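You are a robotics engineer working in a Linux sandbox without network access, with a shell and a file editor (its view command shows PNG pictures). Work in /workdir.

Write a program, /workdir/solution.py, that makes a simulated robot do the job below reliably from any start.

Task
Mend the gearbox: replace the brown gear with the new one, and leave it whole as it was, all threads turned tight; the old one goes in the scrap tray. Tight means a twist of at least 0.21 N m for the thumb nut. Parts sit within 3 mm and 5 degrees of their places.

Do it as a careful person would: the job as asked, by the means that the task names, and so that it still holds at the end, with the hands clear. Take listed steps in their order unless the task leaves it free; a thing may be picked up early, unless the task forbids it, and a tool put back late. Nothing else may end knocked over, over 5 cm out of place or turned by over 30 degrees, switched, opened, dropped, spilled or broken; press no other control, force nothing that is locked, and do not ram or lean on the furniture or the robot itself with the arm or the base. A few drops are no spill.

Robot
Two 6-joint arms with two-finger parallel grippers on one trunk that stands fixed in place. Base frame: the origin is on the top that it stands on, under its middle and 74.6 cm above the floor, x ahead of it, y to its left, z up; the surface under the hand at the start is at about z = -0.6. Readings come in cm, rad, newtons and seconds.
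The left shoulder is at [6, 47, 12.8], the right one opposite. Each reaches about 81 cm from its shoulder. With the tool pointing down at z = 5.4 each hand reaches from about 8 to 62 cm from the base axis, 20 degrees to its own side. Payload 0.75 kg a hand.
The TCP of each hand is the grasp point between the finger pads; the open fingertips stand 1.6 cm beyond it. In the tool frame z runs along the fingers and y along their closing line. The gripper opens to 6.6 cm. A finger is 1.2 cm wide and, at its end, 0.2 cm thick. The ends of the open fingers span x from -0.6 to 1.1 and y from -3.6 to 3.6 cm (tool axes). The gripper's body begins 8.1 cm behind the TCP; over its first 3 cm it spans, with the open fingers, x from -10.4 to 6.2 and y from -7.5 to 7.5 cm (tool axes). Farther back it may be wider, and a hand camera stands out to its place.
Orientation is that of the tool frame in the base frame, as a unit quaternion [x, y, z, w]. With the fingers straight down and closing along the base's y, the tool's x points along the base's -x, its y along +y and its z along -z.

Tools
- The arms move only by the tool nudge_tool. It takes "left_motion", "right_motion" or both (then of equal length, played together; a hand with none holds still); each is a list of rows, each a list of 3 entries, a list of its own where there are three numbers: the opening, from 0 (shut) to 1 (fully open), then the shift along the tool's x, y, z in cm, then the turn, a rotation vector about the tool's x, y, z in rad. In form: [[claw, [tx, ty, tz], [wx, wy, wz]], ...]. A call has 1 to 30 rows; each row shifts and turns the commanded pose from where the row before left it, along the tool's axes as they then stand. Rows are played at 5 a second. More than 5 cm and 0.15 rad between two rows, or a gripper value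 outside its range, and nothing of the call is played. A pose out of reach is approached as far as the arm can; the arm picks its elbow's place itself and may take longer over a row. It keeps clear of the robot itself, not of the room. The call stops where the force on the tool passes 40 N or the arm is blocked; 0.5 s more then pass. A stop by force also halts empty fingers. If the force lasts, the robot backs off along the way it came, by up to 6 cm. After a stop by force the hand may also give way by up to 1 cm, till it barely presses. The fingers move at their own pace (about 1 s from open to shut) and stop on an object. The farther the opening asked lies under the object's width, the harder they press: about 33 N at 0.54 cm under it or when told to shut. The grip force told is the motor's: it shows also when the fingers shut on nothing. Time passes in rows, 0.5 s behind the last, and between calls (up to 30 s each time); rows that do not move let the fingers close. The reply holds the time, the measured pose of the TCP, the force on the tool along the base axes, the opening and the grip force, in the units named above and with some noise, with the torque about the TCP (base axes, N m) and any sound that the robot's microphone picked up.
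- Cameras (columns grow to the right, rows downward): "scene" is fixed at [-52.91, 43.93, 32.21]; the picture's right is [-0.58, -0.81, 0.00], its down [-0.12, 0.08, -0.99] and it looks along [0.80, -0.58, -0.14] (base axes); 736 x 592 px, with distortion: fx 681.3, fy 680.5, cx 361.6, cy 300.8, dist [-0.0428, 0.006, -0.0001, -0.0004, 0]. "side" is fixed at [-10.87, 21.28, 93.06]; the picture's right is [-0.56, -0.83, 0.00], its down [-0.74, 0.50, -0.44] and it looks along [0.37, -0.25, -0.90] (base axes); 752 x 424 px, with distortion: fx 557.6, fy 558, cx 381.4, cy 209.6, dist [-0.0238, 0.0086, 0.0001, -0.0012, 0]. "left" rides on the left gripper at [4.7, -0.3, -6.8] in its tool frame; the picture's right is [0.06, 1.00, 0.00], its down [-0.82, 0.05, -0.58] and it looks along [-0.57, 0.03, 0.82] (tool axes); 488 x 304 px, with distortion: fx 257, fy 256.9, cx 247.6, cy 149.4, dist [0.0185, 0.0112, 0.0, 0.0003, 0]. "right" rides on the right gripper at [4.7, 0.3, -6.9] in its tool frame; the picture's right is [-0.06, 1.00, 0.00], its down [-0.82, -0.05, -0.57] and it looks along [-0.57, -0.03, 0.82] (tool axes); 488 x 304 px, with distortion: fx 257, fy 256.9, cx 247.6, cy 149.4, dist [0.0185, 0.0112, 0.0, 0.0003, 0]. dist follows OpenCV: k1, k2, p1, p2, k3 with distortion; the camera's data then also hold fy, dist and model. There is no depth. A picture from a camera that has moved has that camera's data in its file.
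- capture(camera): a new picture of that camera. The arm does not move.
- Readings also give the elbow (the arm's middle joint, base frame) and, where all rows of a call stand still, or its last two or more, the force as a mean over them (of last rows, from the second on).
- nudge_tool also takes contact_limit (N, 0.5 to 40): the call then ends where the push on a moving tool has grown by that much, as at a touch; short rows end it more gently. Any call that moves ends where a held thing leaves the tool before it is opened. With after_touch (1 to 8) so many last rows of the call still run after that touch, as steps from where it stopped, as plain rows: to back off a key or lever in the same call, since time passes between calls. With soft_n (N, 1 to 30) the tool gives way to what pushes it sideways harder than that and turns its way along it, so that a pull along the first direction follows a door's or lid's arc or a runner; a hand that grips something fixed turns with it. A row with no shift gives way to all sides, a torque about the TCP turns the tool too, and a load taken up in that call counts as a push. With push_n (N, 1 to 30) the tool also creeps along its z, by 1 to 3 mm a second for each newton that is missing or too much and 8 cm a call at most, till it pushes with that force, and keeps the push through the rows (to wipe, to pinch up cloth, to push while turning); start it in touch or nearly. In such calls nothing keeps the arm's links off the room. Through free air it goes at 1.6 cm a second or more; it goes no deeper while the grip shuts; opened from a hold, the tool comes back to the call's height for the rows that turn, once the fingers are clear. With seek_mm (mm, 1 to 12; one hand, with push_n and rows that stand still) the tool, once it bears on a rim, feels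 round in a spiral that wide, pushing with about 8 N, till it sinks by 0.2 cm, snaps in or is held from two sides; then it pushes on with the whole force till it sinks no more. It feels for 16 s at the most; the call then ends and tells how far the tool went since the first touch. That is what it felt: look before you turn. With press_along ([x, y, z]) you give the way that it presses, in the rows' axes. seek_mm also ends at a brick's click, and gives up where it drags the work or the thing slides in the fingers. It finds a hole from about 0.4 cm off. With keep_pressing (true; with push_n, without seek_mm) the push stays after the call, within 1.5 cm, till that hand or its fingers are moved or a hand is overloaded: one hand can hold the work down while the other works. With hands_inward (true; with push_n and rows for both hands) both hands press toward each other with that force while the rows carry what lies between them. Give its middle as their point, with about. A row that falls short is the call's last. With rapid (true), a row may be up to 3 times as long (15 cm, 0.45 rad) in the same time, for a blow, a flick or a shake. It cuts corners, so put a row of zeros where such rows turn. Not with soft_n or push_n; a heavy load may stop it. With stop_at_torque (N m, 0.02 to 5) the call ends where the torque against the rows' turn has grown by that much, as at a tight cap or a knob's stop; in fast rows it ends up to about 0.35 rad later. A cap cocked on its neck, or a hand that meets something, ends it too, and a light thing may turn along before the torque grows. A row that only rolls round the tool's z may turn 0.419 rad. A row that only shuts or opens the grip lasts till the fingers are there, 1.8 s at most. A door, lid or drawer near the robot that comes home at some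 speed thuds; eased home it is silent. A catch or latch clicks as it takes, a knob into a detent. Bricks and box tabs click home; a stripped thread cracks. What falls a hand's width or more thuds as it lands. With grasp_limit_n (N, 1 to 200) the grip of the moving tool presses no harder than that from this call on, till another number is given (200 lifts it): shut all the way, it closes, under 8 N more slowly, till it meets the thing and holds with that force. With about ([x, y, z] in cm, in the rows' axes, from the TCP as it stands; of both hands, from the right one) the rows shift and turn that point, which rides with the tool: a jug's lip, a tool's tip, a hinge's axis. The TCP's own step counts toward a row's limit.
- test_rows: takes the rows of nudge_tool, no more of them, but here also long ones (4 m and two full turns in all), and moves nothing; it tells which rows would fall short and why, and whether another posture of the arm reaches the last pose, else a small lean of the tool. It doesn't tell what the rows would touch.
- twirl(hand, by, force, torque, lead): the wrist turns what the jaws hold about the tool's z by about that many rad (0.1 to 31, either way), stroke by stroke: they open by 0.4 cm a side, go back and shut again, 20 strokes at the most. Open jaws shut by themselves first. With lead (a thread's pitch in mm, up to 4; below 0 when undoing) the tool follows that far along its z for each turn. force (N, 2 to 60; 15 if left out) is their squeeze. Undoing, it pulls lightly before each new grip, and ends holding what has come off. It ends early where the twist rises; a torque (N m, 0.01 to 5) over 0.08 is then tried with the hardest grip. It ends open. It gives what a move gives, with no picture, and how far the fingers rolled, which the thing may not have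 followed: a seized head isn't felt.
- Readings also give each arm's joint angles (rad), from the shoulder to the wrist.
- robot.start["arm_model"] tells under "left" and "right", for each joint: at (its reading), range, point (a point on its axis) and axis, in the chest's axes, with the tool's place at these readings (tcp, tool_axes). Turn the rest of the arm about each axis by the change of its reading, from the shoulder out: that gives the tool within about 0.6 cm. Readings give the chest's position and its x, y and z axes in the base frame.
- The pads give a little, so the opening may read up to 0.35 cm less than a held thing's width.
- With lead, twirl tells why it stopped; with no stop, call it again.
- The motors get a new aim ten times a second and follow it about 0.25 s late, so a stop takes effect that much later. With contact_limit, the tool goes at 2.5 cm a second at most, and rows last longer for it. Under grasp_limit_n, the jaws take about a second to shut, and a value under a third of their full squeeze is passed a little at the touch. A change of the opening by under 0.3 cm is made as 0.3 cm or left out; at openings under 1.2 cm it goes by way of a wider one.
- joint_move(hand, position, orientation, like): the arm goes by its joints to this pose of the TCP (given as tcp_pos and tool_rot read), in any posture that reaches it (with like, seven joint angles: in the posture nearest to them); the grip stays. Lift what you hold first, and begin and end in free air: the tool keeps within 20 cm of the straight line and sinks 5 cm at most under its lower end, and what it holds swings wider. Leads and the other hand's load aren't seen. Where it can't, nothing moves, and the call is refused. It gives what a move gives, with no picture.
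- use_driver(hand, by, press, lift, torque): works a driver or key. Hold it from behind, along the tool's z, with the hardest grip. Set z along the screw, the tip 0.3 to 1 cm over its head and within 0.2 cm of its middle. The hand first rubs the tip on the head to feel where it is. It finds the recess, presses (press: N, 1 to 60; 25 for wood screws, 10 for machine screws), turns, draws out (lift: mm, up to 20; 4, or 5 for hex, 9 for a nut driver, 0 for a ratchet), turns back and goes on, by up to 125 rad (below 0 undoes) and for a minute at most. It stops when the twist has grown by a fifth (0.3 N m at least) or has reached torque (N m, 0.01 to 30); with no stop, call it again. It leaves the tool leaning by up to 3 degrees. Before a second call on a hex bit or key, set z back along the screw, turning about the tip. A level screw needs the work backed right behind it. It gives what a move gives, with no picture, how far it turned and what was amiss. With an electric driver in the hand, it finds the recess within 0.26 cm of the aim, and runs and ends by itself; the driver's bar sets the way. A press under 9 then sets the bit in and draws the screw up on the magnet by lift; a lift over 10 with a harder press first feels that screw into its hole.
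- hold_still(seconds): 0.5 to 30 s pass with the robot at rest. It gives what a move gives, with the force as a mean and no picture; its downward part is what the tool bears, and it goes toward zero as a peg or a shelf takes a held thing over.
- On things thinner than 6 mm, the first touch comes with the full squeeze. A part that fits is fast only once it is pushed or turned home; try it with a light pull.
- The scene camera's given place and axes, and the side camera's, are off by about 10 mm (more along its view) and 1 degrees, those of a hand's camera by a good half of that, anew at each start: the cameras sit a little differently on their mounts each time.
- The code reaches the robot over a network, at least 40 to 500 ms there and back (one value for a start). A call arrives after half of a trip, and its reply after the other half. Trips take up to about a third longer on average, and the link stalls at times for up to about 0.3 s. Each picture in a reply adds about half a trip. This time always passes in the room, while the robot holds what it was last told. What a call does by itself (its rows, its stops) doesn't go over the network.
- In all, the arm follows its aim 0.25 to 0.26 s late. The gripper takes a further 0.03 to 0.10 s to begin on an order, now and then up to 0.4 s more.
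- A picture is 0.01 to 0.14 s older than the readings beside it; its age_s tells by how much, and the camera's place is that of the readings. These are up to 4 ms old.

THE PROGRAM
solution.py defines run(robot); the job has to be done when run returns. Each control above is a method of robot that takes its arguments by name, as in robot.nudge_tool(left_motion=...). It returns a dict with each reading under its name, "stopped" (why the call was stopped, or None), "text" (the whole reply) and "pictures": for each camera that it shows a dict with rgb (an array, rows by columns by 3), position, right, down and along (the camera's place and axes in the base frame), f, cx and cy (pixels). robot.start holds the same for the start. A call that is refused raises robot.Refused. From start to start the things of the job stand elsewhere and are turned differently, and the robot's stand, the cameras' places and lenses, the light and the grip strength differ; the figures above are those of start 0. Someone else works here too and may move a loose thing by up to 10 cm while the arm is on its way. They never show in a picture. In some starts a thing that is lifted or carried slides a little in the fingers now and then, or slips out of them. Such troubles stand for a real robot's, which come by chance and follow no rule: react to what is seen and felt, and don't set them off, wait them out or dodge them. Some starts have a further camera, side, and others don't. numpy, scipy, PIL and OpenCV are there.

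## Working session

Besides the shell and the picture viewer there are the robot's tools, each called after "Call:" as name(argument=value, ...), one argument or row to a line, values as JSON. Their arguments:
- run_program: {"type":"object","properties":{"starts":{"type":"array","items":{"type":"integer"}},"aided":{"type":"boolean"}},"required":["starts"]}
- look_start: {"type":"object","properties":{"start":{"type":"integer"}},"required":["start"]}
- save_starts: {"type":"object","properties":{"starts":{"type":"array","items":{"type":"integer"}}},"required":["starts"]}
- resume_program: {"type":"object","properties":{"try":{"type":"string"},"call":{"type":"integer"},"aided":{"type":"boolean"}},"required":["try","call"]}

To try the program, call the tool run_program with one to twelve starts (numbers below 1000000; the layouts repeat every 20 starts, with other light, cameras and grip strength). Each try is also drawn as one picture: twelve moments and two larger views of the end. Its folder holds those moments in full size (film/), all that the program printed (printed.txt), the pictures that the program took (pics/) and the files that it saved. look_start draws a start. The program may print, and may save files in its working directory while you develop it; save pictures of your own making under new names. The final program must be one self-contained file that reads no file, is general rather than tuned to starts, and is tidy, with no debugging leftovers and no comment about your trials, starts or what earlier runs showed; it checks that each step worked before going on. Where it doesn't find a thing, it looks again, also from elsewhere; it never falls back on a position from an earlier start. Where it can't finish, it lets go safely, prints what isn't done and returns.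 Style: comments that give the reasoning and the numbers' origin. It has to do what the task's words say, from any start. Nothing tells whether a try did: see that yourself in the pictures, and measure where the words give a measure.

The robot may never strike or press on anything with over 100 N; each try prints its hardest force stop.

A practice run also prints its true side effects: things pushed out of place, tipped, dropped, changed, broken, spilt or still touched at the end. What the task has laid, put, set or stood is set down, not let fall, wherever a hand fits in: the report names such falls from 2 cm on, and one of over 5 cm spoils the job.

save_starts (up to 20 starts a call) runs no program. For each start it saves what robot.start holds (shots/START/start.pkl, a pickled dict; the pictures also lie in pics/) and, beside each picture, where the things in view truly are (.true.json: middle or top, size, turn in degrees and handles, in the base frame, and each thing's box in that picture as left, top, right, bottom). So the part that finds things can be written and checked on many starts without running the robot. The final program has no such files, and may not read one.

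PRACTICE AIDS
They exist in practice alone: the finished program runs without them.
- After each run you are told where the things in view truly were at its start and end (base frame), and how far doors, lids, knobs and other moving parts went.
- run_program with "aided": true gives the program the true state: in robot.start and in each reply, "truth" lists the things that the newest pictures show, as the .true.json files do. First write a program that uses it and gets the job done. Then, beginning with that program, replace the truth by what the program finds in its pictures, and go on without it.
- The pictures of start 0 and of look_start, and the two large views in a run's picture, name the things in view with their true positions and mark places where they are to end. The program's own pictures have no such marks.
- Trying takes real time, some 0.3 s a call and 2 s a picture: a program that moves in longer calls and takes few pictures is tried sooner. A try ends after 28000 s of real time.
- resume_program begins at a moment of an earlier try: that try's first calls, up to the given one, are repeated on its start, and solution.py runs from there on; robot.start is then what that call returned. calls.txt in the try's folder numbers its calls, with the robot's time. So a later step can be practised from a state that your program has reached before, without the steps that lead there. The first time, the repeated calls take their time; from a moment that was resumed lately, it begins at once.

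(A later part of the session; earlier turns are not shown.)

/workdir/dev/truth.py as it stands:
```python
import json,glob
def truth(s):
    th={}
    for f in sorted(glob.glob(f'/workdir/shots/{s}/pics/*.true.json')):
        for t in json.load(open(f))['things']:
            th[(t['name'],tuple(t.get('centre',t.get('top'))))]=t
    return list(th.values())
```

View /workdir/v/side_0.png

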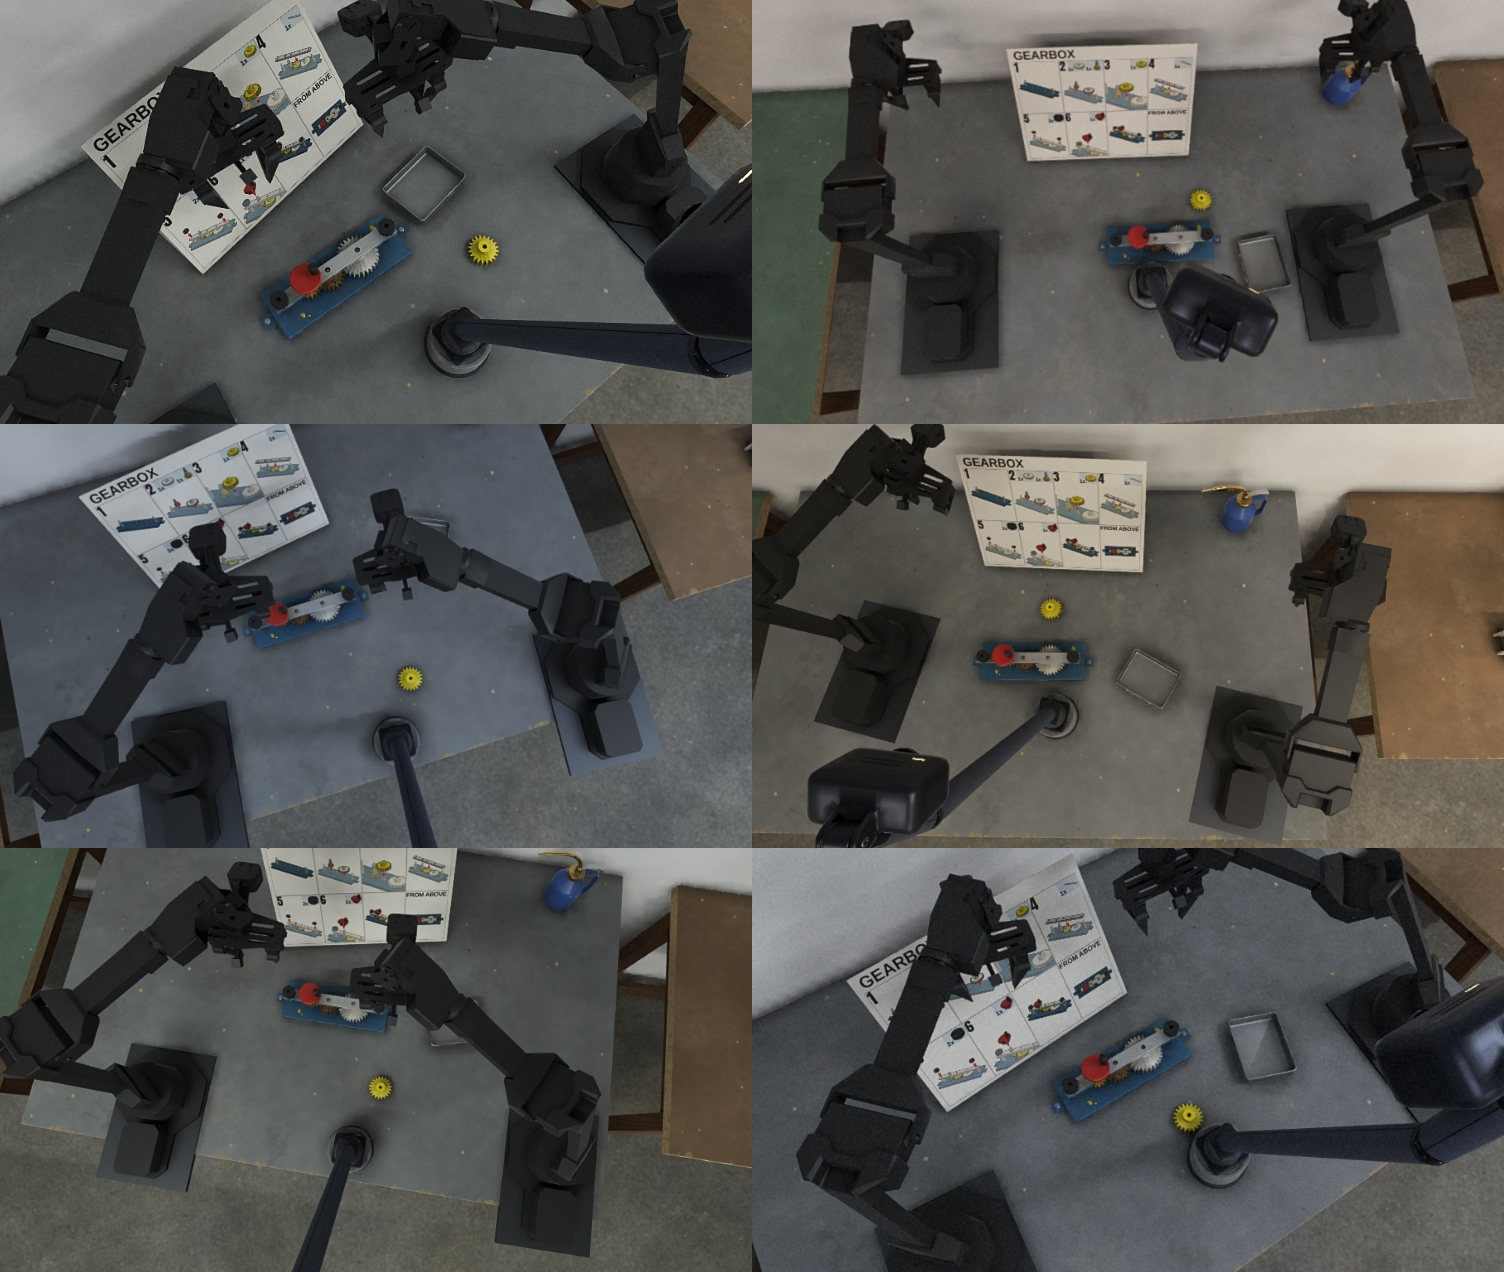

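View /workdir/v/scene_0.png

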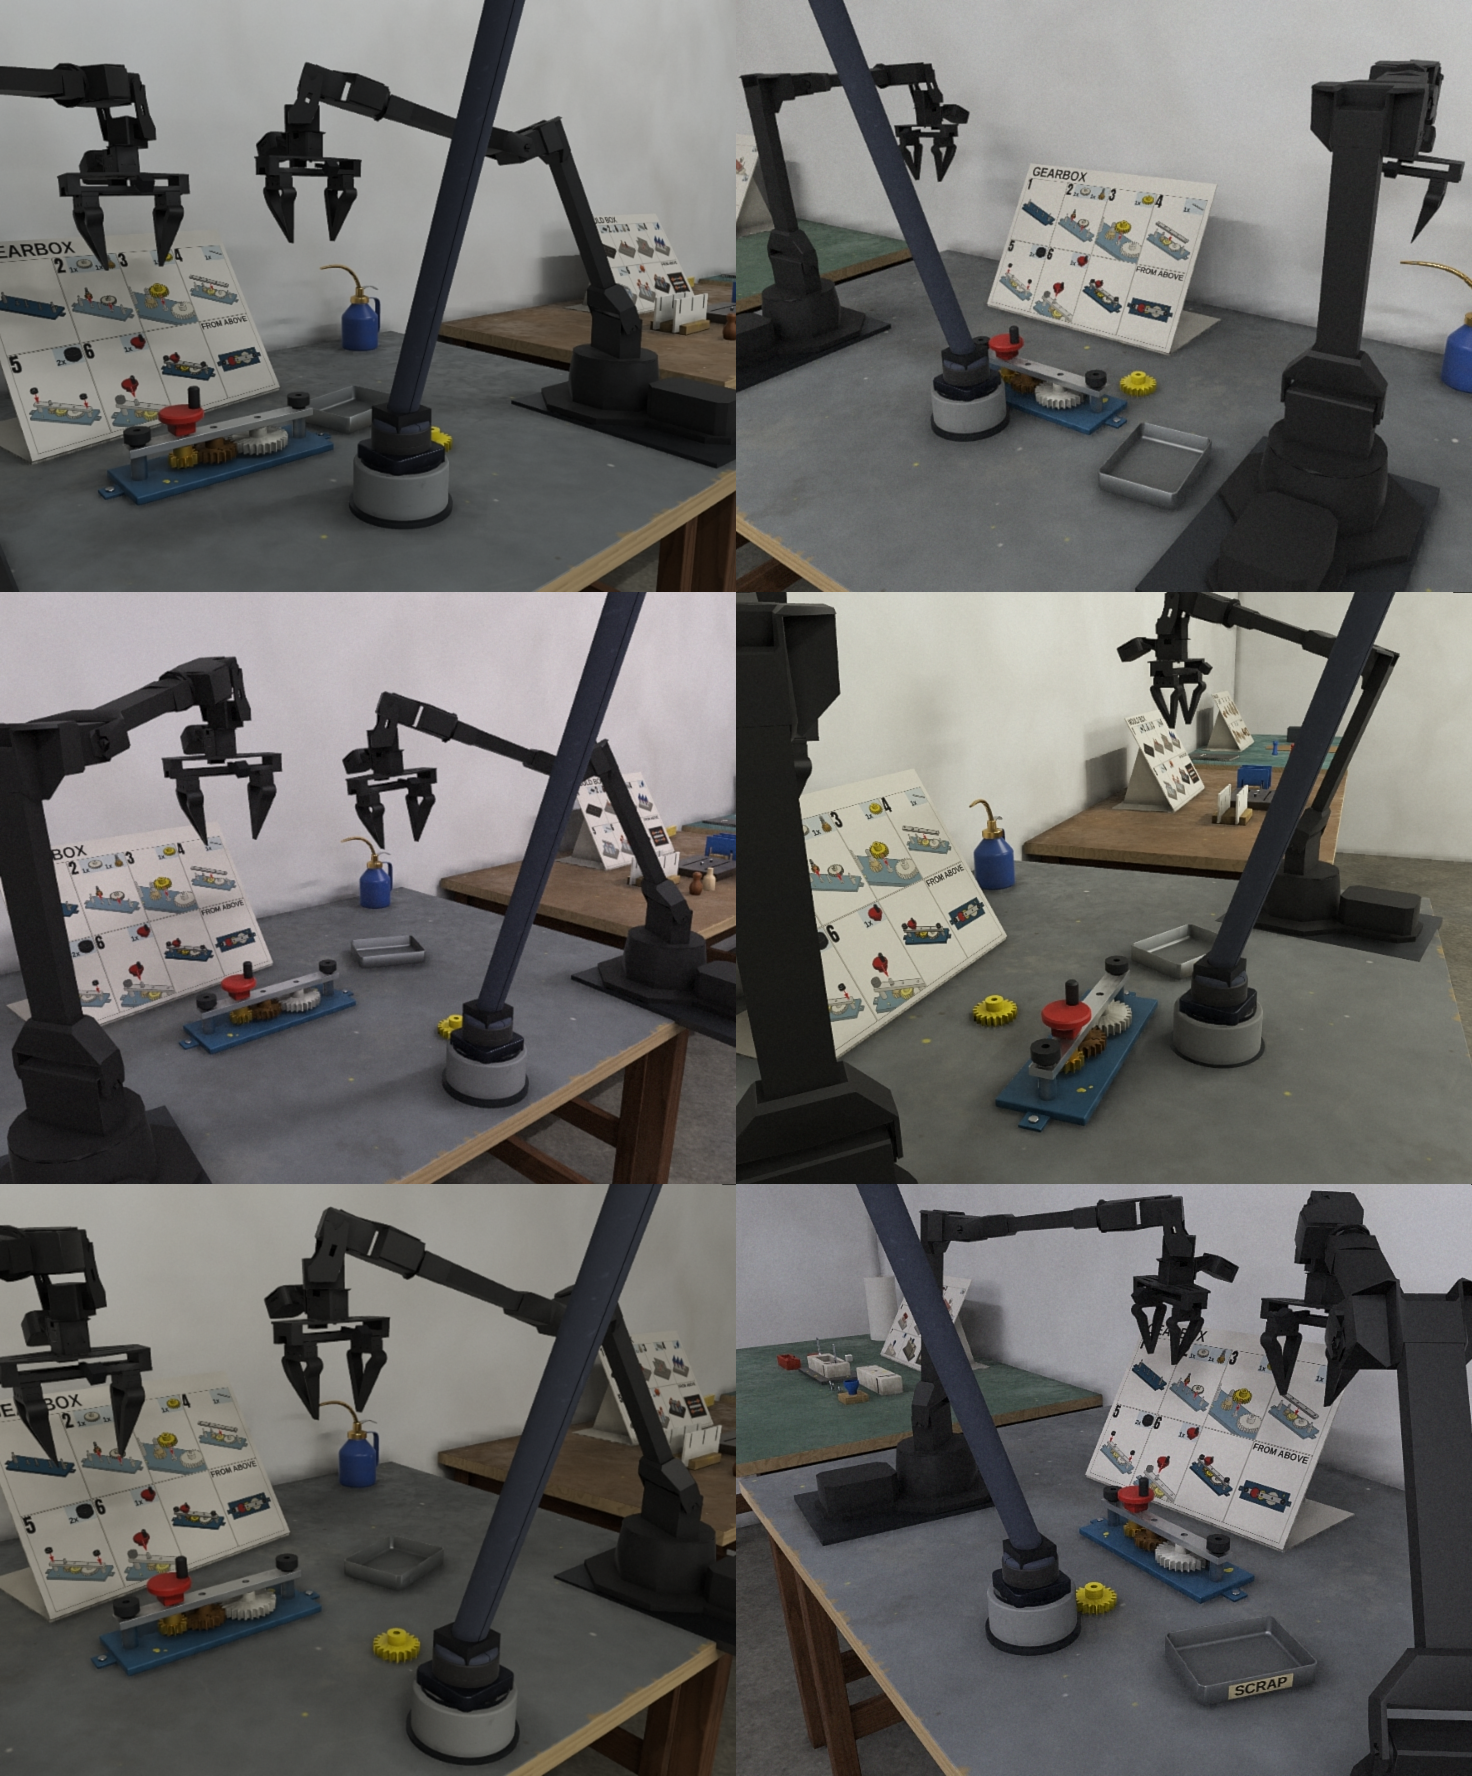

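```bash
cd /workdir; cat > solution.py <<'E'
import numpy as np, pickle, os, time
from scipy.spatial.transform import Rotation as Rot
DOWN=np.diag([-1.,1,-1])
def Rz(a): return Rot.from_rotvec([0,0,np.radians(a)]).as_matrix()
def Ry(a): return Rot.from_rotvec([0,np.radians(a),0]).as_matrix()
class Arm:
    def __init__(s,robot,h):
        s.r=robot;s.h=h;s.last=robot.start;s.p,s.R=s.meas();s.g=1
    def meas(s): return np.array(s.last[s.h+'_tcp_pos']),Rot.from_quat(s.last[s.h+'_tool_rot']).as_matrix()
    def go(s,p,R,step=3,**k):
        p=np.array(p,float)
        w=Rot.from_matrix(s.R.T@R).as_rotvec()
        n=int(max(1,np.ceil(np.linalg.norm(p-s.p)/step),np.ceil(np.linalg.norm(w)/.14)))
        rows=[];Rc=s.R
        for i in range(n):
            rows.append([s.g,list(Rc.T@(p-s.p)/n),list(w/n)]);Rc=Rc@Rot.from_rotvec(w/n).as_matrix()
        s.last=s.r.nudge_tool(**{s.h+'_motion':rows},**k)
        s.p,s.R=p,R
        s.rep()
    def rep(s):
        mp,mR=s.meas()
        print(s.h,s.last['time'],s.p.round(2),'err',(mp-s.p).round(2),np.degrees(Rot.from_matrix(mR@s.R.T).as_rotvec()).round(2),s.last[s.h+'_wrist_force'],s.last['stopped'],list(s.last.get('pictures',{})))
def run(robot):
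    print(os.getcwd(),os.listdir('.'),os.path.exists('/workdir/dev'),dir(robot))
    L=Arm(robot,'left');R=Arm(robot,'right')
    R.go([25,-30,25],DOWN)
    print(R.last['text']);print(R.last.keys()); print(R.last.get('truth'))
    for i in range(3): R.go([25,-30,25],DOWN)
    for p,r in [([33,15,20],Rz(15)@Ry(-25)@DOWN),([36,3,20],Rz(15)@Ry(-25)@DOWN),([31,17,13],Rz(15)@Ry(-20)@DOWN),([35,3,12],Rz(15)@Ry(-20)@DOWN),([20,10,18],DOWN),([20,10,15],Ry(25)@DOWN),([21,20,13],Rz(-90)@DOWN),([21,21,9],Rz(-90)@DOWN),([21,21,15],Rz(-90)@DOWN),([24,11,15],Rz(-170)@DOWN)]:
        L.go(p,r)
        c=robot.capture(camera='left')
        print(c['time'],c['left_tcp_pos'],c['left_joint angles'])
    print(c['text']);print(c.keys()); print(c.get('truth'))
E
```

```text
(no output)
```

Call:
run_program(
  starts=[0],
  aided=true,
)

```text
start 0: the program crashed; ended at 6 s after 6 calls; force stops 0; side effects: none; picture: runs/002_start0/film.png
truly, at the start (base frame, cm): brass pinion middle [21.2, 15.6, 3.5], turned -87.0 degrees; large gear middle [21.7, 5.5, 2.0], turned -87.0 degrees; new gear middle [10.6, -13.8, 0.6], turned 84.0 degrees; bridge bar middle [21.4, 10.1, 3.9], turned -87.0 degrees; hand wheel middle [21.2, 15.6, 7.2], turned -87.0 degrees; thumb nut middle [20.9, 20.9, 5.2], turned -87.0 degrees; thumb nut middle [21.9, -0.7, 5.2], turned -87.0 degrees; brown gear middle [21.4, 11.5, 2.0], turned -87.0 degrees; scrap top [26.9, -12.6, -0.2], turned 104.0 degrees; leaflet middle [49.2, 11.8, 12.7], turned -75.0 degrees; scrap tray middle [26.9, -12.6, 0.7], turned 104.0 degrees
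truly, at the end (base frame, cm): brass pinion middle [21.2, 15.6, 3.5], turned -87.0 degrees; large gear middle [21.7, 5.5, 2.0], turned -87.0 degrees; new gear middle [10.6, -13.8, 0.6], turned 84.0 degrees; bridge bar middle [21.4, 10.1, 3.9], turned -87.0 degrees; hand wheel middle [21.2, 15.6, 7.2], turned -87.0 degrees; thumb nut middle [20.9, 20.9, 5.2], turned -87.0 degrees; thumb nut middle [21.9, -0.7, 5.2], turned -87.0 degrees; brown gear middle [21.4, 11.5, 2.0], turned -87.0 degrees; scrap top [26.9, -12.6, -0.2], turned 104.0 degrees; leaflet middle [49.2, 11.8, 12.7], turned -75.0 degrees; scrap tray middle [26.9, -12.6, 0.7], turned 104.0 degrees
st_force', 'left_torque', 'left_grip_width', 'left_grasp_force', 'left_joint angles', 'left_elbow', 'right_tcp_pos', 'right_tool_rot', 'right_wrist_force', 'right_torque', 'right_grip_width', 'right_grasp_force', 'right_joint angles', 'right_elbow', "right joints allow a turn about the tool's z of", 'chest position', 'chest axes', 'truth', 'pictures'])
[{'name': 'brass pinion', 'centre': [21.2, 15.6, 3.5], 'size': [3.4, 3.4, 5.3], 'yaw': -87.0, 'tilt': 0, 'foot_top_z': [0.8, 6.1]}, {'name': 'large gear', 'centre': [21.7, 5.5, 2.0], 'size': [7.4, 7.4, 2.4], 'yaw': -87.0, 'tilt': 0, 'foot_top_z': [0.8, 3.2]}, {'name': 'new gear', 'centre': [10.6, -13.8, 0.6], 'size': [5.5, 5.5, 2.4], 'yaw': 84.0, 'tilt': 0, 'foot_top_z': [-0.6, 1.8]}, {'name': 'bridge bar', 'centre': [21.4, 10.1, 3.9], 'size': [24.4, 2.6, 1.0], 'yaw': -87.0, 'tilt': 0, 'foot_top_z': [3.4, 4.4]}, {'name': 'hand wheel', 'centre': [21.2, 15.6, 7.2], 'size': [5.2, 5.1, 5.2], 'yaw': -87.0, 'tilt': 0, 'foot_top_z': [4.6, 9.8]}, {'name': 'thumb nut', 'centre': [20.9, 20.9, 5.2], 'size': [3.0, 3.0, 1.7], 'yaw': -87.0, 'tilt': 0, 'foot_top_z': [4.4, 6.1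]}, {'name': 'thumb nut', 'centre': [21.9, -0.7, 5.2], 'size': [3.0, 3.0, 1.7], 'yaw': -87.0, 'tilt': 0, 'foot_top_z': [4.4, 6.1]}, {'name': 'brown gear', 'centre': [21.4, 11.5, 2.0], 'size': [5.5, 5.5, 2.4], 'yaw': -87.0, 'tilt': 0, 'foot_top_z': [0.8, 3.2]}, {'name': 'scrap', 'top': [26.9, -12.6, -0.2], 'size': [12.4, 9.4], 'yaw': 104.0}, {'name': 'leaflet', 'centre': [49.2, 11.8, 12.7], 'size': [42.0, 19.3, 26.5], 'yaw': -75.0, 'tilt': 0, 'foot_top_z': [-0.6, 26.0]}, {'name': 'scrap tray', 'centre': [26.9, -12.6, 0.7], 'size': [13.0, 10.0, 2.5], 'yaw': 104.0, 'tilt': 0, 'foot_top_z': [-0.6, 1.9]}]
right 3.0 [ 25. -30.  25.] err [-0.07  0.01  0.08] [ 0.11  0.11 -0.11] [2.6, 3.2, 2.5] None []
right 3.9 [ 25. -30.  25.] err [-0.07  0.01  0.08] [ 0.11  0.11 -0.11] [2.2, 3.2, 3.0] None []
right 4.7 [ 25. -30.  25.] err [-0.07  0.01  0.08] [ 0.11  0.11 -0.11] [2.2, 4.3, 3.1] None []
left 6.2 [33. 15. 20.] err [ 0.02 -0.04  0.3 ] [-0.21  0.4   0.03] [1.6, -2.7, 1.5] None []
Traceback (most recent call last):
  File "solution.py", line 32, in run
    print(c['time'],c['left_tcp_pos'],c['left_joint angles'])
          ~^^^^^^^^
KeyError: 'time'
```

```bash
cd /workdir; head -c 2500 runs/002_start0/printed.txt; ls -R runs/002_start0; cat runs/002_start0/calls.txt; sed -i "s/print(c\['time'\].*/print(L.last['left_joint angles'])/" solution.py
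```

```text
/workdir/runs/002_start0 ['.link', 'solution.py', 'printed.txt', 'pics'] True ['Refused', '__class__', '__copy__', '__deepcopy__', '__delattr__', '__dict__', '__dir__', '__doc__', '__eq__', '__firstlineno__', '__format__', '__ge__', '__getattr__', '__getattribute__', '__getstate__', '__gt__', '__hash__', '__init__', '__init_subclass__', '__le__', '__lt__', '__module__', '__ne__', '__new__', '__reduce__', '__reduce_ex__', '__repr__', '__setattr__', '__sizeof__', '__static_attributes__', '__str__', '__subclasshook__', '__weakref__', '_answer', '_n', 'start']
right 2.2 [ 25. -30.  25.] err [-0.02  0.04  0.11] [ 0.11  0.11 -0.23] [2.5, 3.7, 2.8] None []
time: 2.2
left_tcp_pos: [31.17, 16.64, 24.61]
left_tool_rot: [0.002, 1.0, 0.008, -0.009]
left_wrist_force: [-0.9, 1.3, -2.3]
left_torque: [0.0, -0.06, 0.02]
left_grip_width: 6.6
left_grasp_force: 0.1
left_joint angles: [0.876, 0.138, 0.0, 1.335, 0.005, 1.691, 0.873]
left_elbow: [12.4, 39.3, 41.7]
right_tcp_pos: [24.98, -29.96, 25.11]
right_tool_rot: [0.002, 1.0, 0.001, -0.001]
right_wrist_force: [2.5, 3.7, 2.8]
right_torque: [-0.1, 0.01, -0.08]
right_grip_width: 6.6
right_grasp_force: 0.0
right_joint angles: [0.73, -0.34, 0.0, 1.843, 0.003, 1.639, 0.731]
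right_elbow: [2.71, -49.88, 43.1]
right joints allow a turn about the tool's z of: [2.269, -3.665]
chest position: [0.02, -0.01, 12.8]
chest axes: [[1.0, 0.0, 0.0], [0.0, 1.0, 0.0], [0.0, 0.0, 1.0]]
dict_keys(['stopped', 'text', 'time', 'left_tcp_pos', 'left_tool_rot', 'left_wrist_force', 'left_torque', 'left_grip_width', 'left_grasp_force', 'left_joint angles', 'left_elbow', 'right_tcp_pos', 'right_tool_rot', 'right_wrist_force', 'right_torque', 'right_grip_width', 'right_grasp_force', 'right_joint angles', 'right_elbow', "right joints allow a turn about the tool's z of", 'chest position', 'chest axes', 'truth', 'pictures'])
[{'name': 'brass pinion', 'centre': [21.2, 15.6, 3.5], 'size': [3.4, 3.4, 5.3], 'yaw': -87.0, 'tilt': 0, 'foot_top_z': [0.8, 6.1]}, {'name': 'large gear', 'centre': [21.7, 5.5, 2.0], 'size': [7.4, 7.4, 2.4], 'yaw': -87.0, 'tilt': 0, 'foot_top_z': [0.8, 3.2]}, {'name': 'new gear', 'centre': [10.6, -13.8, 0.6], 'size': [5.5, 5.5, 2.4], 'yaw': 84.0, 'tilt': 0, 'foot_top_z': [-0.6, 1.8]}, {'name': 'bridge bar', 'centre': [21.4, 10.1, 3.9], 'size': [24.4, 2.6, 1.0], 'yaw': -87.0, 'tilt': 0, 'foot_top_z': [3.4, 4.4]}, {'name': 'hand wheel', 'centre': [21.2, 15.6, 7.2], 'size': [5.2, 5.1, 5.2], 'yaw': -87.0, 'tilt': 0, 'foot_top_z': [4.6, 9.8]}, runs/002_start0:
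calls.txt
film
film.png
pics
printed.txt
solution.py

runs/002_start0/film:
00_0s.png
01_0s.png
02_0s.png
03_6s.png
04_6s.png
05_6s.png
06_6s.png
07_6s.png
08_6s.png
09_6s.png
10_6s.png
11_6s.png

runs/002_start0/pics:
000_left.json
000_left.png
000_right.json
000_right.png
000_scene.json
000_scene.png
000_side.json
000_side.png
007_left.json
007_left.png
1 2.2 s nudge_tool
2 3.0 s nudge_tool
3 3.9 s nudge_tool
4 4.7 s nudge_tool
5 6.2 s nudge_tool
6 6.3 s capture
```

Call:
run_program(
  starts=[0],
  aided=true,
)

```text
start 0: the program ran to its end; ended at 25 s after 24 calls; force stops 0; side effects: none; picture: runs/003_start0/film.png
truly, at the start (base frame, cm): brass pinion middle [21.2, 15.6, 3.5], turned -87.0 degrees; large gear middle [21.7, 5.5, 2.0], turned -87.0 degrees; new gear middle [10.6, -13.8, 0.6], turned 84.0 degrees; bridge bar middle [21.4, 10.1, 3.9], turned -87.0 degrees; hand wheel middle [21.2, 15.6, 7.2], turned -87.0 degrees; thumb nut middle [20.9, 20.9, 5.2], turned -87.0 degrees; thumb nut middle [21.9, -0.7, 5.2], turned -87.0 degrees; brown gear middle [21.4, 11.5, 2.0], turned -87.0 degrees; scrap top [26.9, -12.6, -0.2], turned 104.0 degrees; leaflet middle [49.2, 11.8, 12.7], turned -75.0 degrees; scrap tray middle [26.9, -12.6, 0.7], turned 104.0 degrees
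truly, at the end (base frame, cm): brass pinion middle [21.2, 15.6, 3.5], turned -87.0 degrees; large gear middle [21.7, 5.5, 2.0], turned -87.0 degrees; new gear middle [10.6, -13.8, 0.6], turned 84.0 degrees; bridge bar middle [21.4, 10.1, 3.9], turned -87.0 degrees; hand wheel middle [21.2, 15.6, 7.2], turned -87.0 degrees; thumb nut middle [20.9, 20.9, 5.2], turned -87.0 degrees; thumb nut middle [21.9, -0.7, 5.2], turned -87.0 degrees; brown gear middle [21.4, 11.5, 2.0], turned -87.0 degrees; scrap top [26.9, -12.6, -0.2], turned 104.0 degrees; leaflet middle [49.2, 11.8, 12.7], turned -75.0 degrees; scrap tray middle [26.9, -12.6, 0.7], turned 104.0 degrees
4, 0.1] None []
[1.054, 0.105, 0.0, 1.822, -0.372, 1.157, 1.45]
left 12.0 [35.  3. 12.] err [0.18 0.38 0.06] [0.42 0.07 0.48] [-3.8, 8.4, -1.9] None []
[1.11, 0.569, 0.0, 1.138, -0.351, 1.384, 1.436]
left 14.1 [20. 10. 18.] err [ 0.33 -0.18 -0.34] [ 0.34 -0.69  0.46] [2.4, -6.8, 2.2] None []
[1.21, 0.143, 0.0, 1.562, -0.012, 1.438, 1.218]
left 15.8 [20. 10. 15.] err [-0.08  0.18  0.04] [ 0.2  -0.87 -0.16] [-3.8, 4.6, -1.0] None []
[1.031, 0.272, 0.0, 1.529, 0.356, 1.571, 0.986]
left 19.1 [21. 20. 13.] err [ 0.03 -0.26  0.03] [ 0.   -0.32  0.32] [3.0, -4.7, 1.5] None []
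[1.07, -0.101, 0.0, 2.021, -0.005, 1.22, -0.494]
left 20.3 [21. 21.  9.] err [-0.05 -0.32  0.51] [-0.81 -0.65 -0.  ] [-0.1, -0.9, 2.6] None []
[1.058, -0.089, 0.0, 2.136, -0.005, 1.077, -0.513]
left 21.6 [21. 21. 15.] err [-0.28  0.14 -0.7 ] [ 0.73  0.08 -0.  ] [-0.7, 0.2, -3.6] None []
[1.058, -0.15, 0.0, 2.028, -0.005, 1.276, -0.513]
left 24.5 [24. 11. 15.] err [0.07 0.41 0.05] [ 0.03 -0.34  0.91] [-2.9, 5.5, -0.9] None []
[1.103, 0.159, 0.0, 1.63, -0.005, 1.353, -1.847]
taken
dict_keys(['stopped', 'text', 'taken', 'truth', 'pictures'])
[{'name': 'brass pinion', 'centre': [21.2, 15.6, 3.5], 'size': [3.4, 3.4, 5.3], 'yaw': -87.0, 'tilt': 0, 'foot_top_z': [0.8, 6.1]}, {'name': 'large gear', 'centre': [21.7, 5.5, 2.0], 'size': [7.4, 7.4, 2.4], 'yaw': -87.0, 'tilt': 0, 'foot_top_z': [0.8, 3.2]}, {'name': 'new gear', 'centre': [10.6, -13.8, 0.6], 'size': [5.5, 5.5, 2.4], 'yaw': 84.0, 'tilt': 0, 'foot_top_z': [-0.6, 1.8]}, {'name': 'bridge bar', 'centre': [21.4, 10.1, 3.9], 'size': [24.4, 2.6, 1.0], 'yaw': -87.0, 'tilt': 0, 'foot_top_z': [3.4, 4.4]}, {'name': 'hand wheel', 'centre': [21.2, 15.6, 7.2], 'size': [5.2, 5.1, 5.2], 'yaw': -87.0, 'tilt': 0, 'foot_top_z': [4.6, 9.8]}, {'name': 'thumb nut', 'centre': [20.9, 20.9, 5.2], 'size': [3.0, 3.0, 1.7], 'yaw': -87.0, 'tilt': 0, 'foot_top_z': [4.4, 6.1]}, {'name': 'thumb nut', 'centre': [21.9, -0.7, 5.2], 'size': [3.0, 3.0, 1.7], 'yaw': -87.0, 'tilt': 0, 'foot_top_z': [4.4, 6.1]}, {'name': 'brown gear', 'centre': [21.4, 11.5, 2.0], 'size': [5.5, 5.5, 2.4], 'yaw': -87.0, 'tilt': 0, 'foot_top_z': [0.8, 3.2]}, {'name': 'scrap', 'top': [26.9, -12.6, -0.2], 'size': [12.4, 9.4], 'yaw': 104.0}, {'name': 'leaflet', 'centre': [49.2, 11.8, 12.7], 'size': [42.0, 19.3, 26.5], 'yaw': -75.0, 'tilt': 0, 'foot_top_z': [-0.6, 26.0]}, {'name': 'scrap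 tray', 'centre': [26.9, -12.6, 0.7], 'size': [13.0, 10.0, 2.5], 'yaw': 104.0, 'tilt': 0, 'foot_top_z': [-0.6, 1.9]}]
```

```bash
cd /workdir; cat > dev/sheet.py <<'E'
import sys
from PIL import Image, ImageDraw
def sheet(files,out,cols=2,scale=1.5,rot=False):
    ims=[Image.open(f).convert('RGB') for f in files]
    w,h=int(ims[0].width*scale),int(ims[0].height*scale)
    rows=(len(ims)+cols-1)//cols
    S=Image.new('RGB',(w*cols,h*rows))
    for i,(im,f) in enumerate(zip(ims,files)):
        if rot: im=im.rotate(180)
        im=im.resize((w,h),Image.BICUBIC); ImageDraw.Draw(im).text((3,3),f.replace('runs/','').replace('pics/','')[-34:],fill=(255,255,0))
        S.paste(im,((i%cols)*w,(i//cols)*h))
    S.save(out)
if __name__=='__main__':
    a=sys.argv[1:]
    sheet(a[3:],'/workdir/v/s.png',int(a[0]),float(a[1]),a[2]=='1')
E
python3 dev/sheet.py 2 1.7 1 $(ls runs/003_start0/pics/*_left.png | sed -n 2,5p); cp v/s.png v/a.png; python3 dev/sheet.py 2 1.7 1 $(ls runs/003_start0/pics/*_left.png | sed -n 6,11p)
```

```text
(no output)
```

View /workdir/v/a.png

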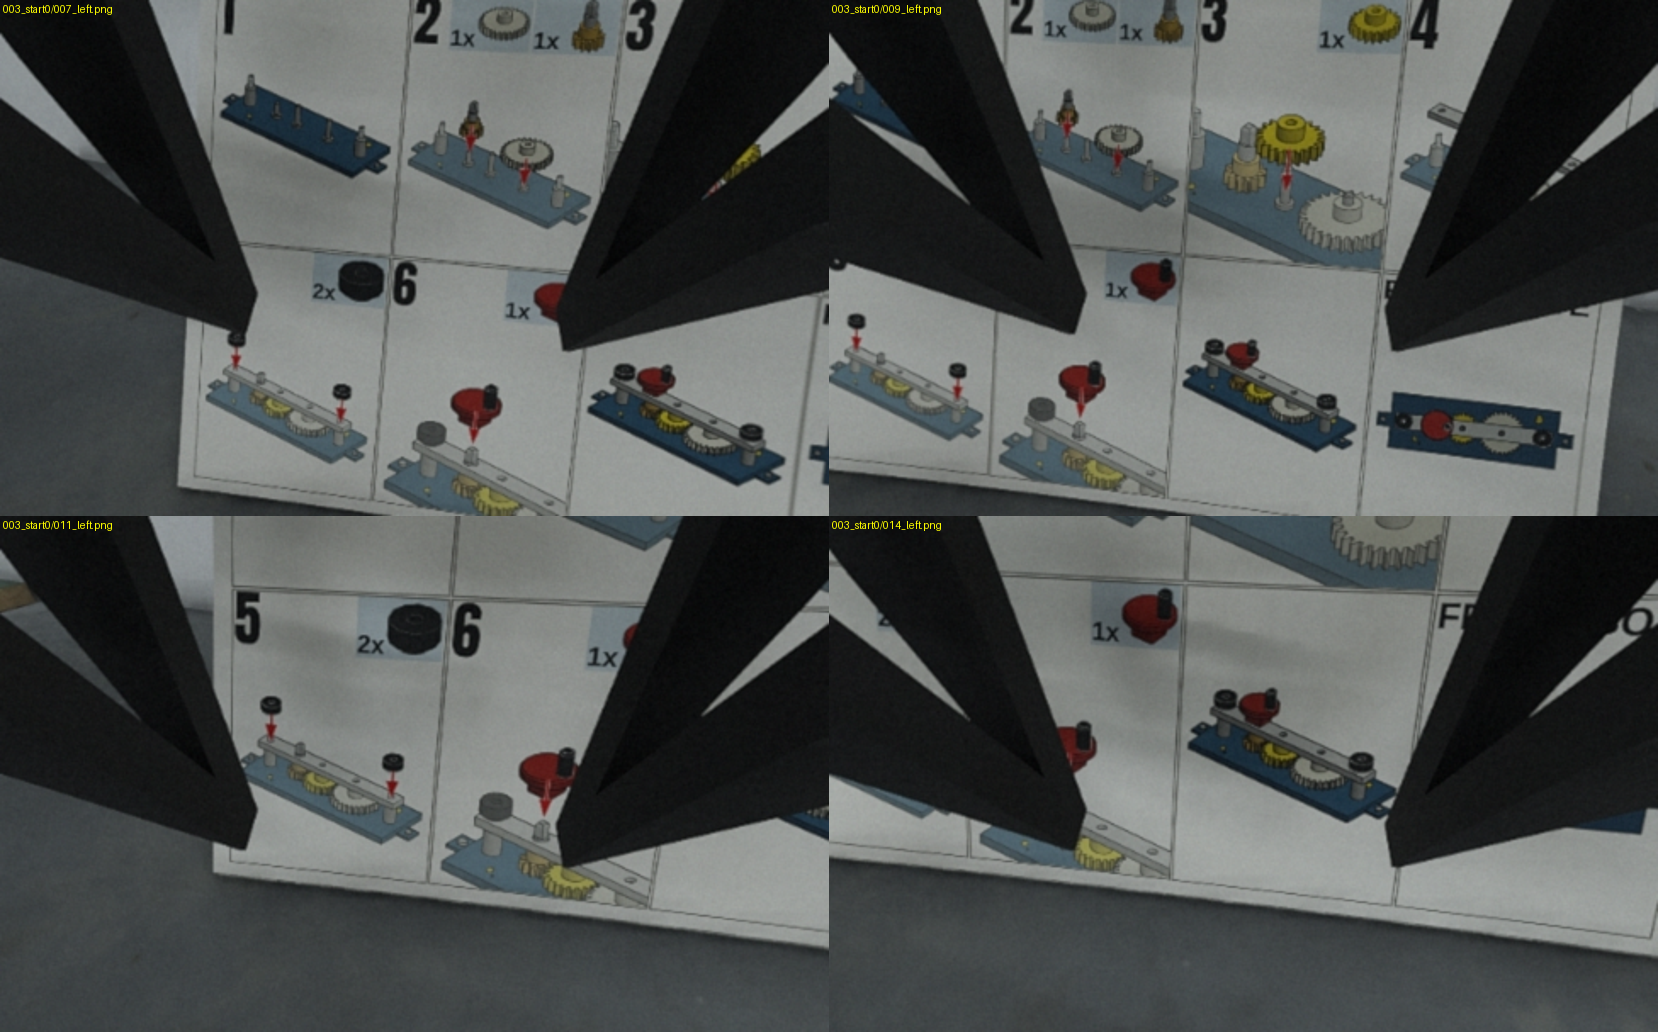

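View /workdir/v/s.png

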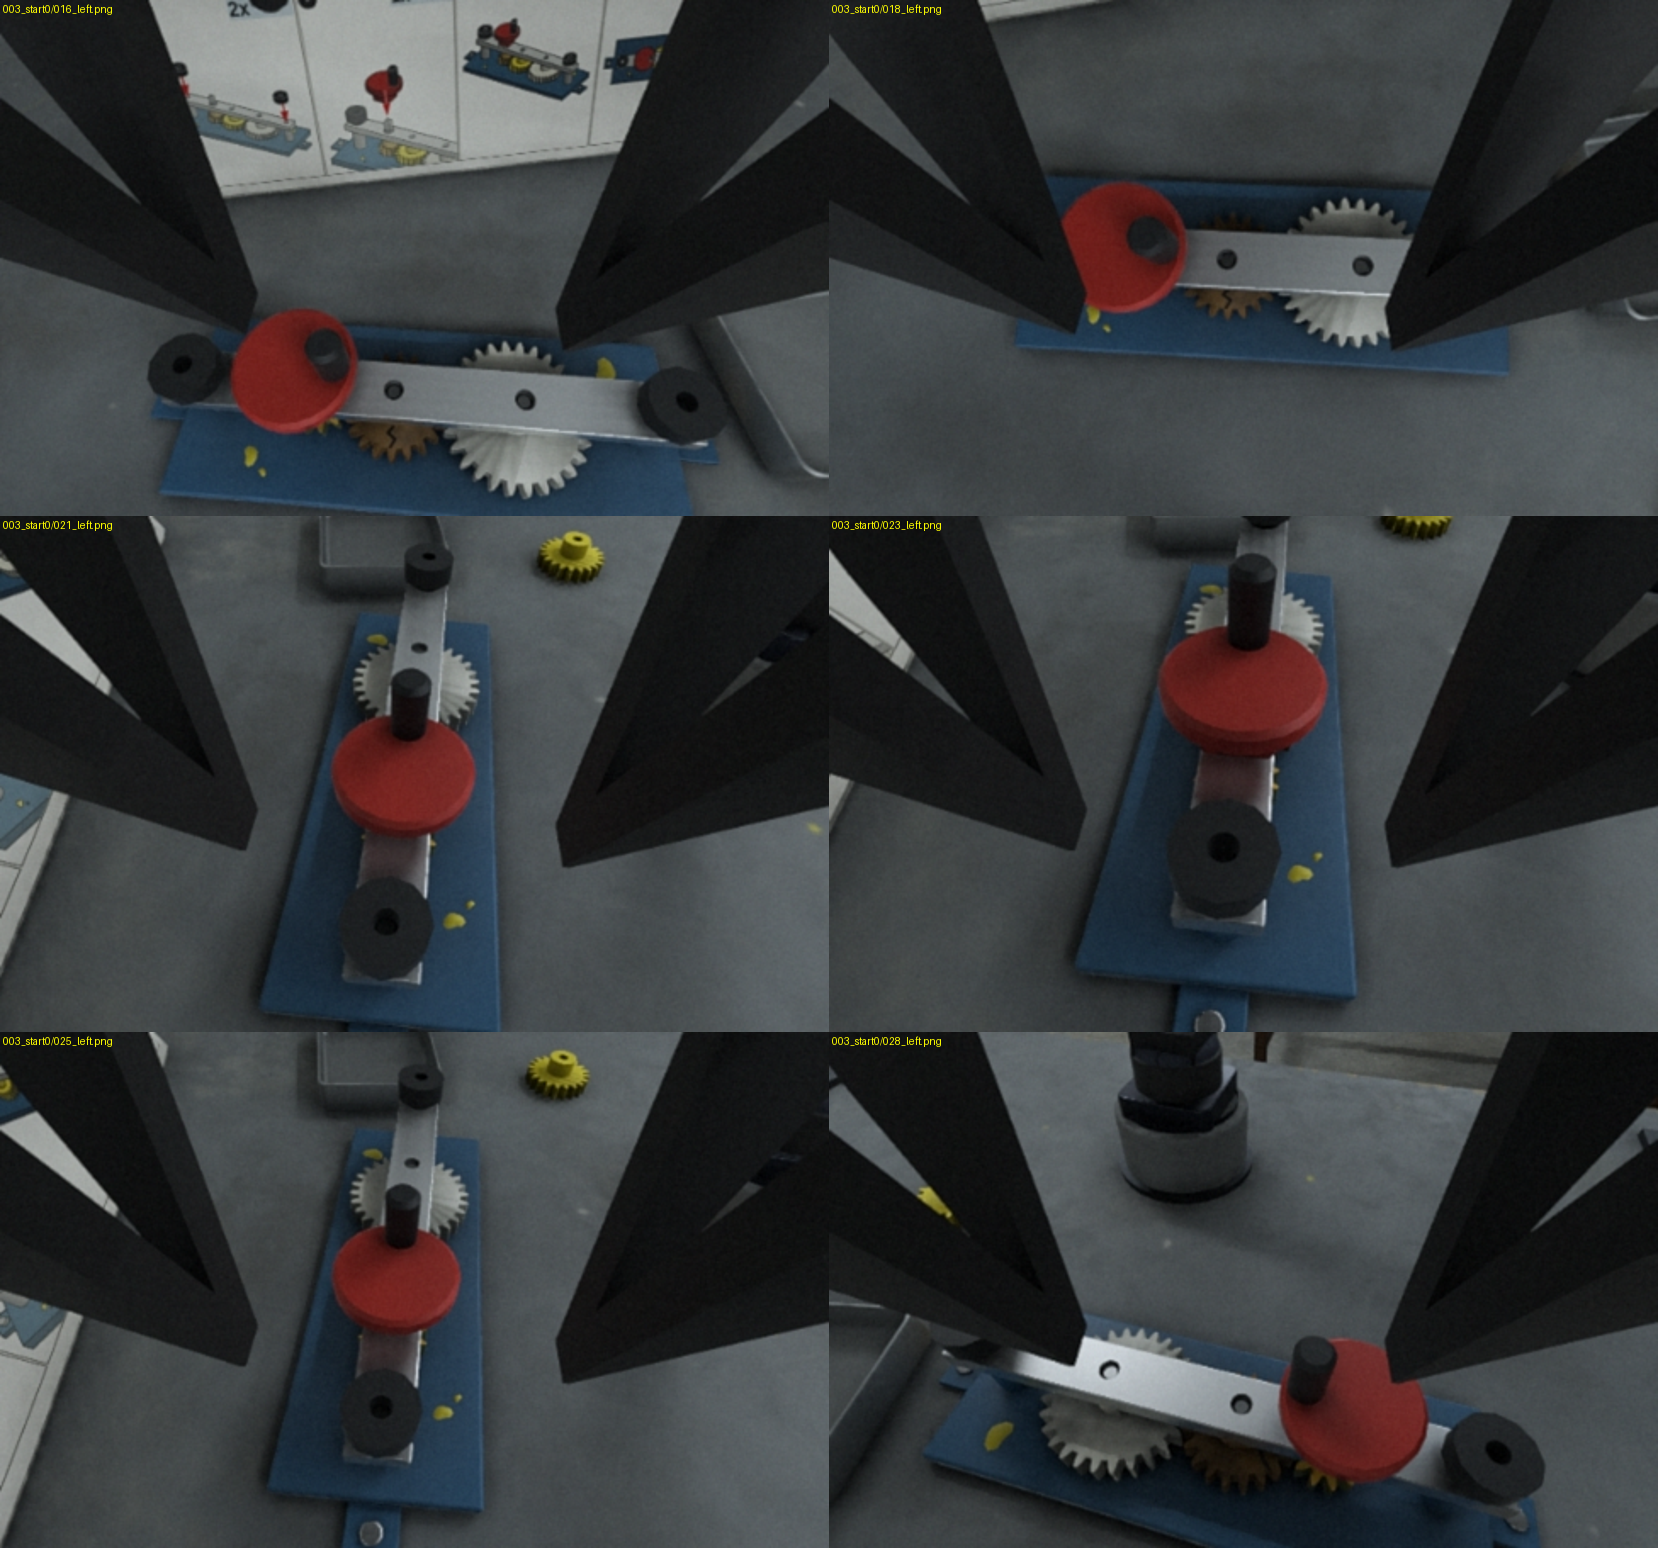

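```bash
cd /workdir; cat > dev/rec.py <<'E'
import pickle, numpy as np
class Rec:
    """Development wrapper: logs each call and reply."""
    def __init__(s,robot):
        s._r=robot; s.start=robot.start; s.Refused=robot.Refused; s.f=open('log.pkl','wb'); s.n=0
        s.truth=robot.start.get('truth')
        pickle.dump(('start',{},robot.start),s.f)
    def __getattr__(s,name):
        def call(**k):
            s.n+=1
            try: r=getattr(s._r,name)(**k)
            except s.Refused as e:
                pickle.dump((name,k,{'refused':str(e)}),s.f); s.f.flush(); raise
            pickle.dump((name,k,r),s.f); s.f.flush()
            if r.get('truth'): s.truth=r['truth']
            return r
        return call
def load(run):
    import glob
    p=glob.glob(f'/workdir/runs/{int(run):03d}_*/log.pkl')[0]
    out=[]
    with open(p,'rb') as f:
        while True:
            try: out.append(pickle.load(f))
            except EOFError: return out
E
cat > dev/ex0.py <<'E'
import numpy as np, pickle, os, time
from scipy.spatial.transform import Rotation as Rot
DOWN=np.diag([-1.,1,-1])
def Rz(a): return Rot.from_rotvec([0,0,np.radians(a)]).as_matrix()
def Ry(a): return Rot.from_rotvec([0,np.radians(a),0]).as_matrix()
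class Arm:
    def __init__(s,robot,h):
        s.r=robot;s.h=h;s.last=robot.start;s.p,s.R=s.meas();s.g=1
    def meas(s): return np.array(s.last[s.h+'_tcp_pos']),Rot.from_quat(s.last[s.h+'_tool_rot']).as_matrix()
    def go(s,p,R,step=3,**k):
        p=np.array(p,float)
        w=Rot.from_matrix(s.R.T@R).as_rotvec()
        n=int(max(1,np.ceil(np.linalg.norm(p-s.p)/step),np.ceil(np.linalg.norm(w)/.14)))
        rows=[];Rc=s.R
        for i in range(n):
            rows.append([s.g,list(Rc.T@(p-s.p)/n),list(w/n)]);Rc=Rc@Rot.from_rotvec(w/n).as_matrix()
        rows+=[[s.g,[0,0,0],[0,0,0]]]*2
        s.last=s.r.nudge_tool(**{s.h+'_motion':rows},**k)
        s.p,s.R=p,R
        s.rep()
    def rep(s):
        mp,mR=s.meas()
        print(s.h,s.last['time'],s.p.round(2),'err',(mp-s.p).round(2),np.degrees(Rot.from_matrix(mR@s.R.T).as_rotvec()).round(2),s.last[s.h+'_wrist_force'],s.last['stopped'],file=open('out.txt','a'))
E
cat > solution.py <<'E'
import sys; sys.path.insert(0,'/workdir/dev')
from ex0 import *
from rec import Rec
def run(robot):
    robot=Rec(robot)
    L=Arm(robot,'left');R=Arm(robot,'right')
    R.go([25,-35,25],DOWN)
    c=np.array([32.4,7,-0.4]);G=Rz(-84)
    def at(x,y,z,yaw,tilt=0):
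        L.go(c+G@[x,y,z],G@Rz(yaw)@Ry(tilt)@DOWN); robot.capture(camera='left')
    at(0,0,20,90,20);at(0,0,17,90,35);at(-5,0,15,90,10)
    for yaw in (150,120,90,60,30,0,-30,-60,-90): at(-2,0,15,yaw)
    at(-12,0,14,0);at(-11,0,9,0);at(-11,0,9,45);at(-11,0,9,90);at(-11,-3,10,90)
    at(-11,-6,4,90,-45);at(-6,-6,4,90,-45);at(-1,-6,4,90,-45);at(5,-6,4,90,-45);at(10,-6,4,80,-45)
    at(9,-3,10,90);at(10,0,9,90);at(10,0,9,45);at(10,0,9,0);at(3,0,9,0);at(2,0,14,90)
    at(12,-18,10,45);at(12,-18,5,45);at(9,-21,2.5,45,-45);at(9,-21,15,45)
    at(0,19,18,90,-10)
    for g in (.8,.6,.45,.3,.15,0):
        L.g=g; at(0,19,18,90,-10)
    L.g=1
    L.go([28,12,18],Rz(-50)@DOWN)
    for ax in range(3):
        for d in [.2]*5+[-.2]*8+[.2]*3:
            L.go(L.p+np.eye(3)[ax]*d,L.R)
E
python3 -c "
import sys; sys.path.insert(0,'dev')
from truth import *
import numpy as np
acc={}
for s in range(20):
    T=truth(s); n=sorted([np.array(t['centre']) for t in T if t['name']=='thumb nut'],key=lambda c:-c[1])
    c=(n[0]+n[1])/2; u=n[1]-n[0]; L=np.linalg.norm(u); u/=L
    z0=[t for t in T if t['name']=='new gear'][0]['foot_top_z'][0]
    acc.setdefault('L',[]).append([L])
    for t in T:
        if t['name'] in('brass pinion','bridge bar','brown gear','large gear','hand wheel','thumb nut'):
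            d=np.array(t['centre'])-c; acc.setdefault(t['name'],[]).append([d@u,np.cross(u,d)[2],t['foot_top_z'][0]-z0,t['foot_top_z'][1]-z0])
    o=''
    for nm in ('new gear','scrap tray','leaflet','oil can'):
      for t in T:
        if t['name']==nm:
            d=np.array(t['centre'])-c; o+=' %s %.1f %.1f (%d)'%(nm,d@u,np.cross(u,d)[2],(t['yaw']-np.degrees(np.arctan2(u[1],u[0]))+90)%180-90)
    print(s,o,'mast %.1f %.1f'%(-c@u,np.cross(u,-c)[2]))
for k,v in acc.items(): print(k,np.mean(v,0).round(3))
"
```

```text
0  new gear 23.4 -11.9 (-8) scrap tray 22.9 4.4 (11) leaflet -0.4 27.8 (12) mast 9.1 -21.8
1  new gear 11.3 10.4 (65) leaflet -11.2 33.2 (-1) oil can 50.1 38.8 (11) mast -3.2 -10.6
2  new gear 18.7 -21.9 (55) scrap tray 31.1 9.1 (-25) leaflet -10.9 25.8 (9) mast 11.5 -34.1
3  new gear 3.8 13.7 (-27) scrap tray 29.0 -4.4 (-29) leaflet 6.8 34.5 (-2) oil can 49.9 39.0 (11) mast 6.5 -13.6
4  new gear 14.3 -18.4 (-55) scrap tray 29.6 0.1 (16) leaflet 2.3 27.1 (11) mast 9.7 -33.7
5  new gear 5.0 -14.9 (-83) scrap tray 24.8 -10.8 (69) leaflet -12.1 21.5 (5) mast 5.2 -23.8
6  new gear 22.5 -22.5 (-79) scrap tray 24.3 5.1 (26) leaflet 1.0 25.0 (0) mast 11.2 -27.2
7  new gear 19.0 -16.6 (-7) scrap tray 31.5 2.6 (-6) leaflet -13.9 23.4 (4) mast 9.4 -22.8
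8  new gear 23.8 -13.6 (70) scrap tray 23.9 7.8 (-6) leaflet 0.7 28.2 (-9) mast 4.5 -16.7
9  new gear 12.1 -20.4 (-51) scrap tray 19.4 12.9 (-23) leaflet 4.5 34.5 (-2) mast 3.9 -33.0
10  new gear -4.8 11.5 (-56) scrap tray 24.3 8.1 (-14) leaflet 5.9 34.9 (-2) oil can 50.1 38.9 (12) mast -1.4 -14.5
11  new gear 15.2 8.2 (70) scrap tray 29.6 3.7 (-5) leaflet 9.3 29.1 (-13) oil can 49.8 39.1 (11) mast -4.0 -25.0
12  new gear 26.9 -11.9 (-88) scrap tray 32.4 3.5 (-19) leaflet -9.7 25.3 (-6) mast 4.4 -19.5
13  new gear 25.2 -4.4 (-17) scrap tray 28.3 8.3 (1) leaflet 6.6 28.4 (-6) oil can 49.9 39.0 (11) mast -7.8 -14.2
14  new gear 22.2 -9.5 (31) scrap tray 24.4 4.1 (7) leaflet -12.3 34.1 (6) oil can 50.0 39.0 (11) mast -8.4 -15.7
15  new gear 19.1 -14.5 (49) scrap tray 28.9 2.4 (40) leaflet -8.0 30.5 (-4) mast -3.6 -20.0
16  new gear 12.5 12.2 (-81) scrap tray 25.2 8.2 (-1) leaflet -0.5 34.3 (6) mast -2.4 -24.4
17  new gear 21.8 -8.0 (18) scrap tray 27.6 13.9 (2) leaflet -7.0 21.3 (1) oil can 49.9 39.1 (12) mast -9.7 -19.1
18  new gear 23.6 -11.5 (-10) scrap tray 28.4 7.8 (31) leaflet -11.9 34.0 (-2) oil can 50.1 38.9 (11) mast 3.4 -10.5
19  new gear 22.4 -20.0 (-34) scrap tray 27.2 3.7 (-46) leaflet 6.2 26.5 (-4) mast -7.3 -21.2
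L [21.597]
brass pinion [-5.502e+00 -1.000e-03  1.400e+00  6.700e+00]
large gear [ 4.601e+00 -2.000e-03  1.400e+00  3.800e+00]
bridge bar [ 0.008 -0.009  3.96   4.96 ]
hand wheel [-5.502e+00 -1.000e-03  5.200e+00  1.040e+01]
thumb nut [-0.   -0.    4.95  6.65]
brown gear [-1.449 -0.005  1.4    3.8  ]
```

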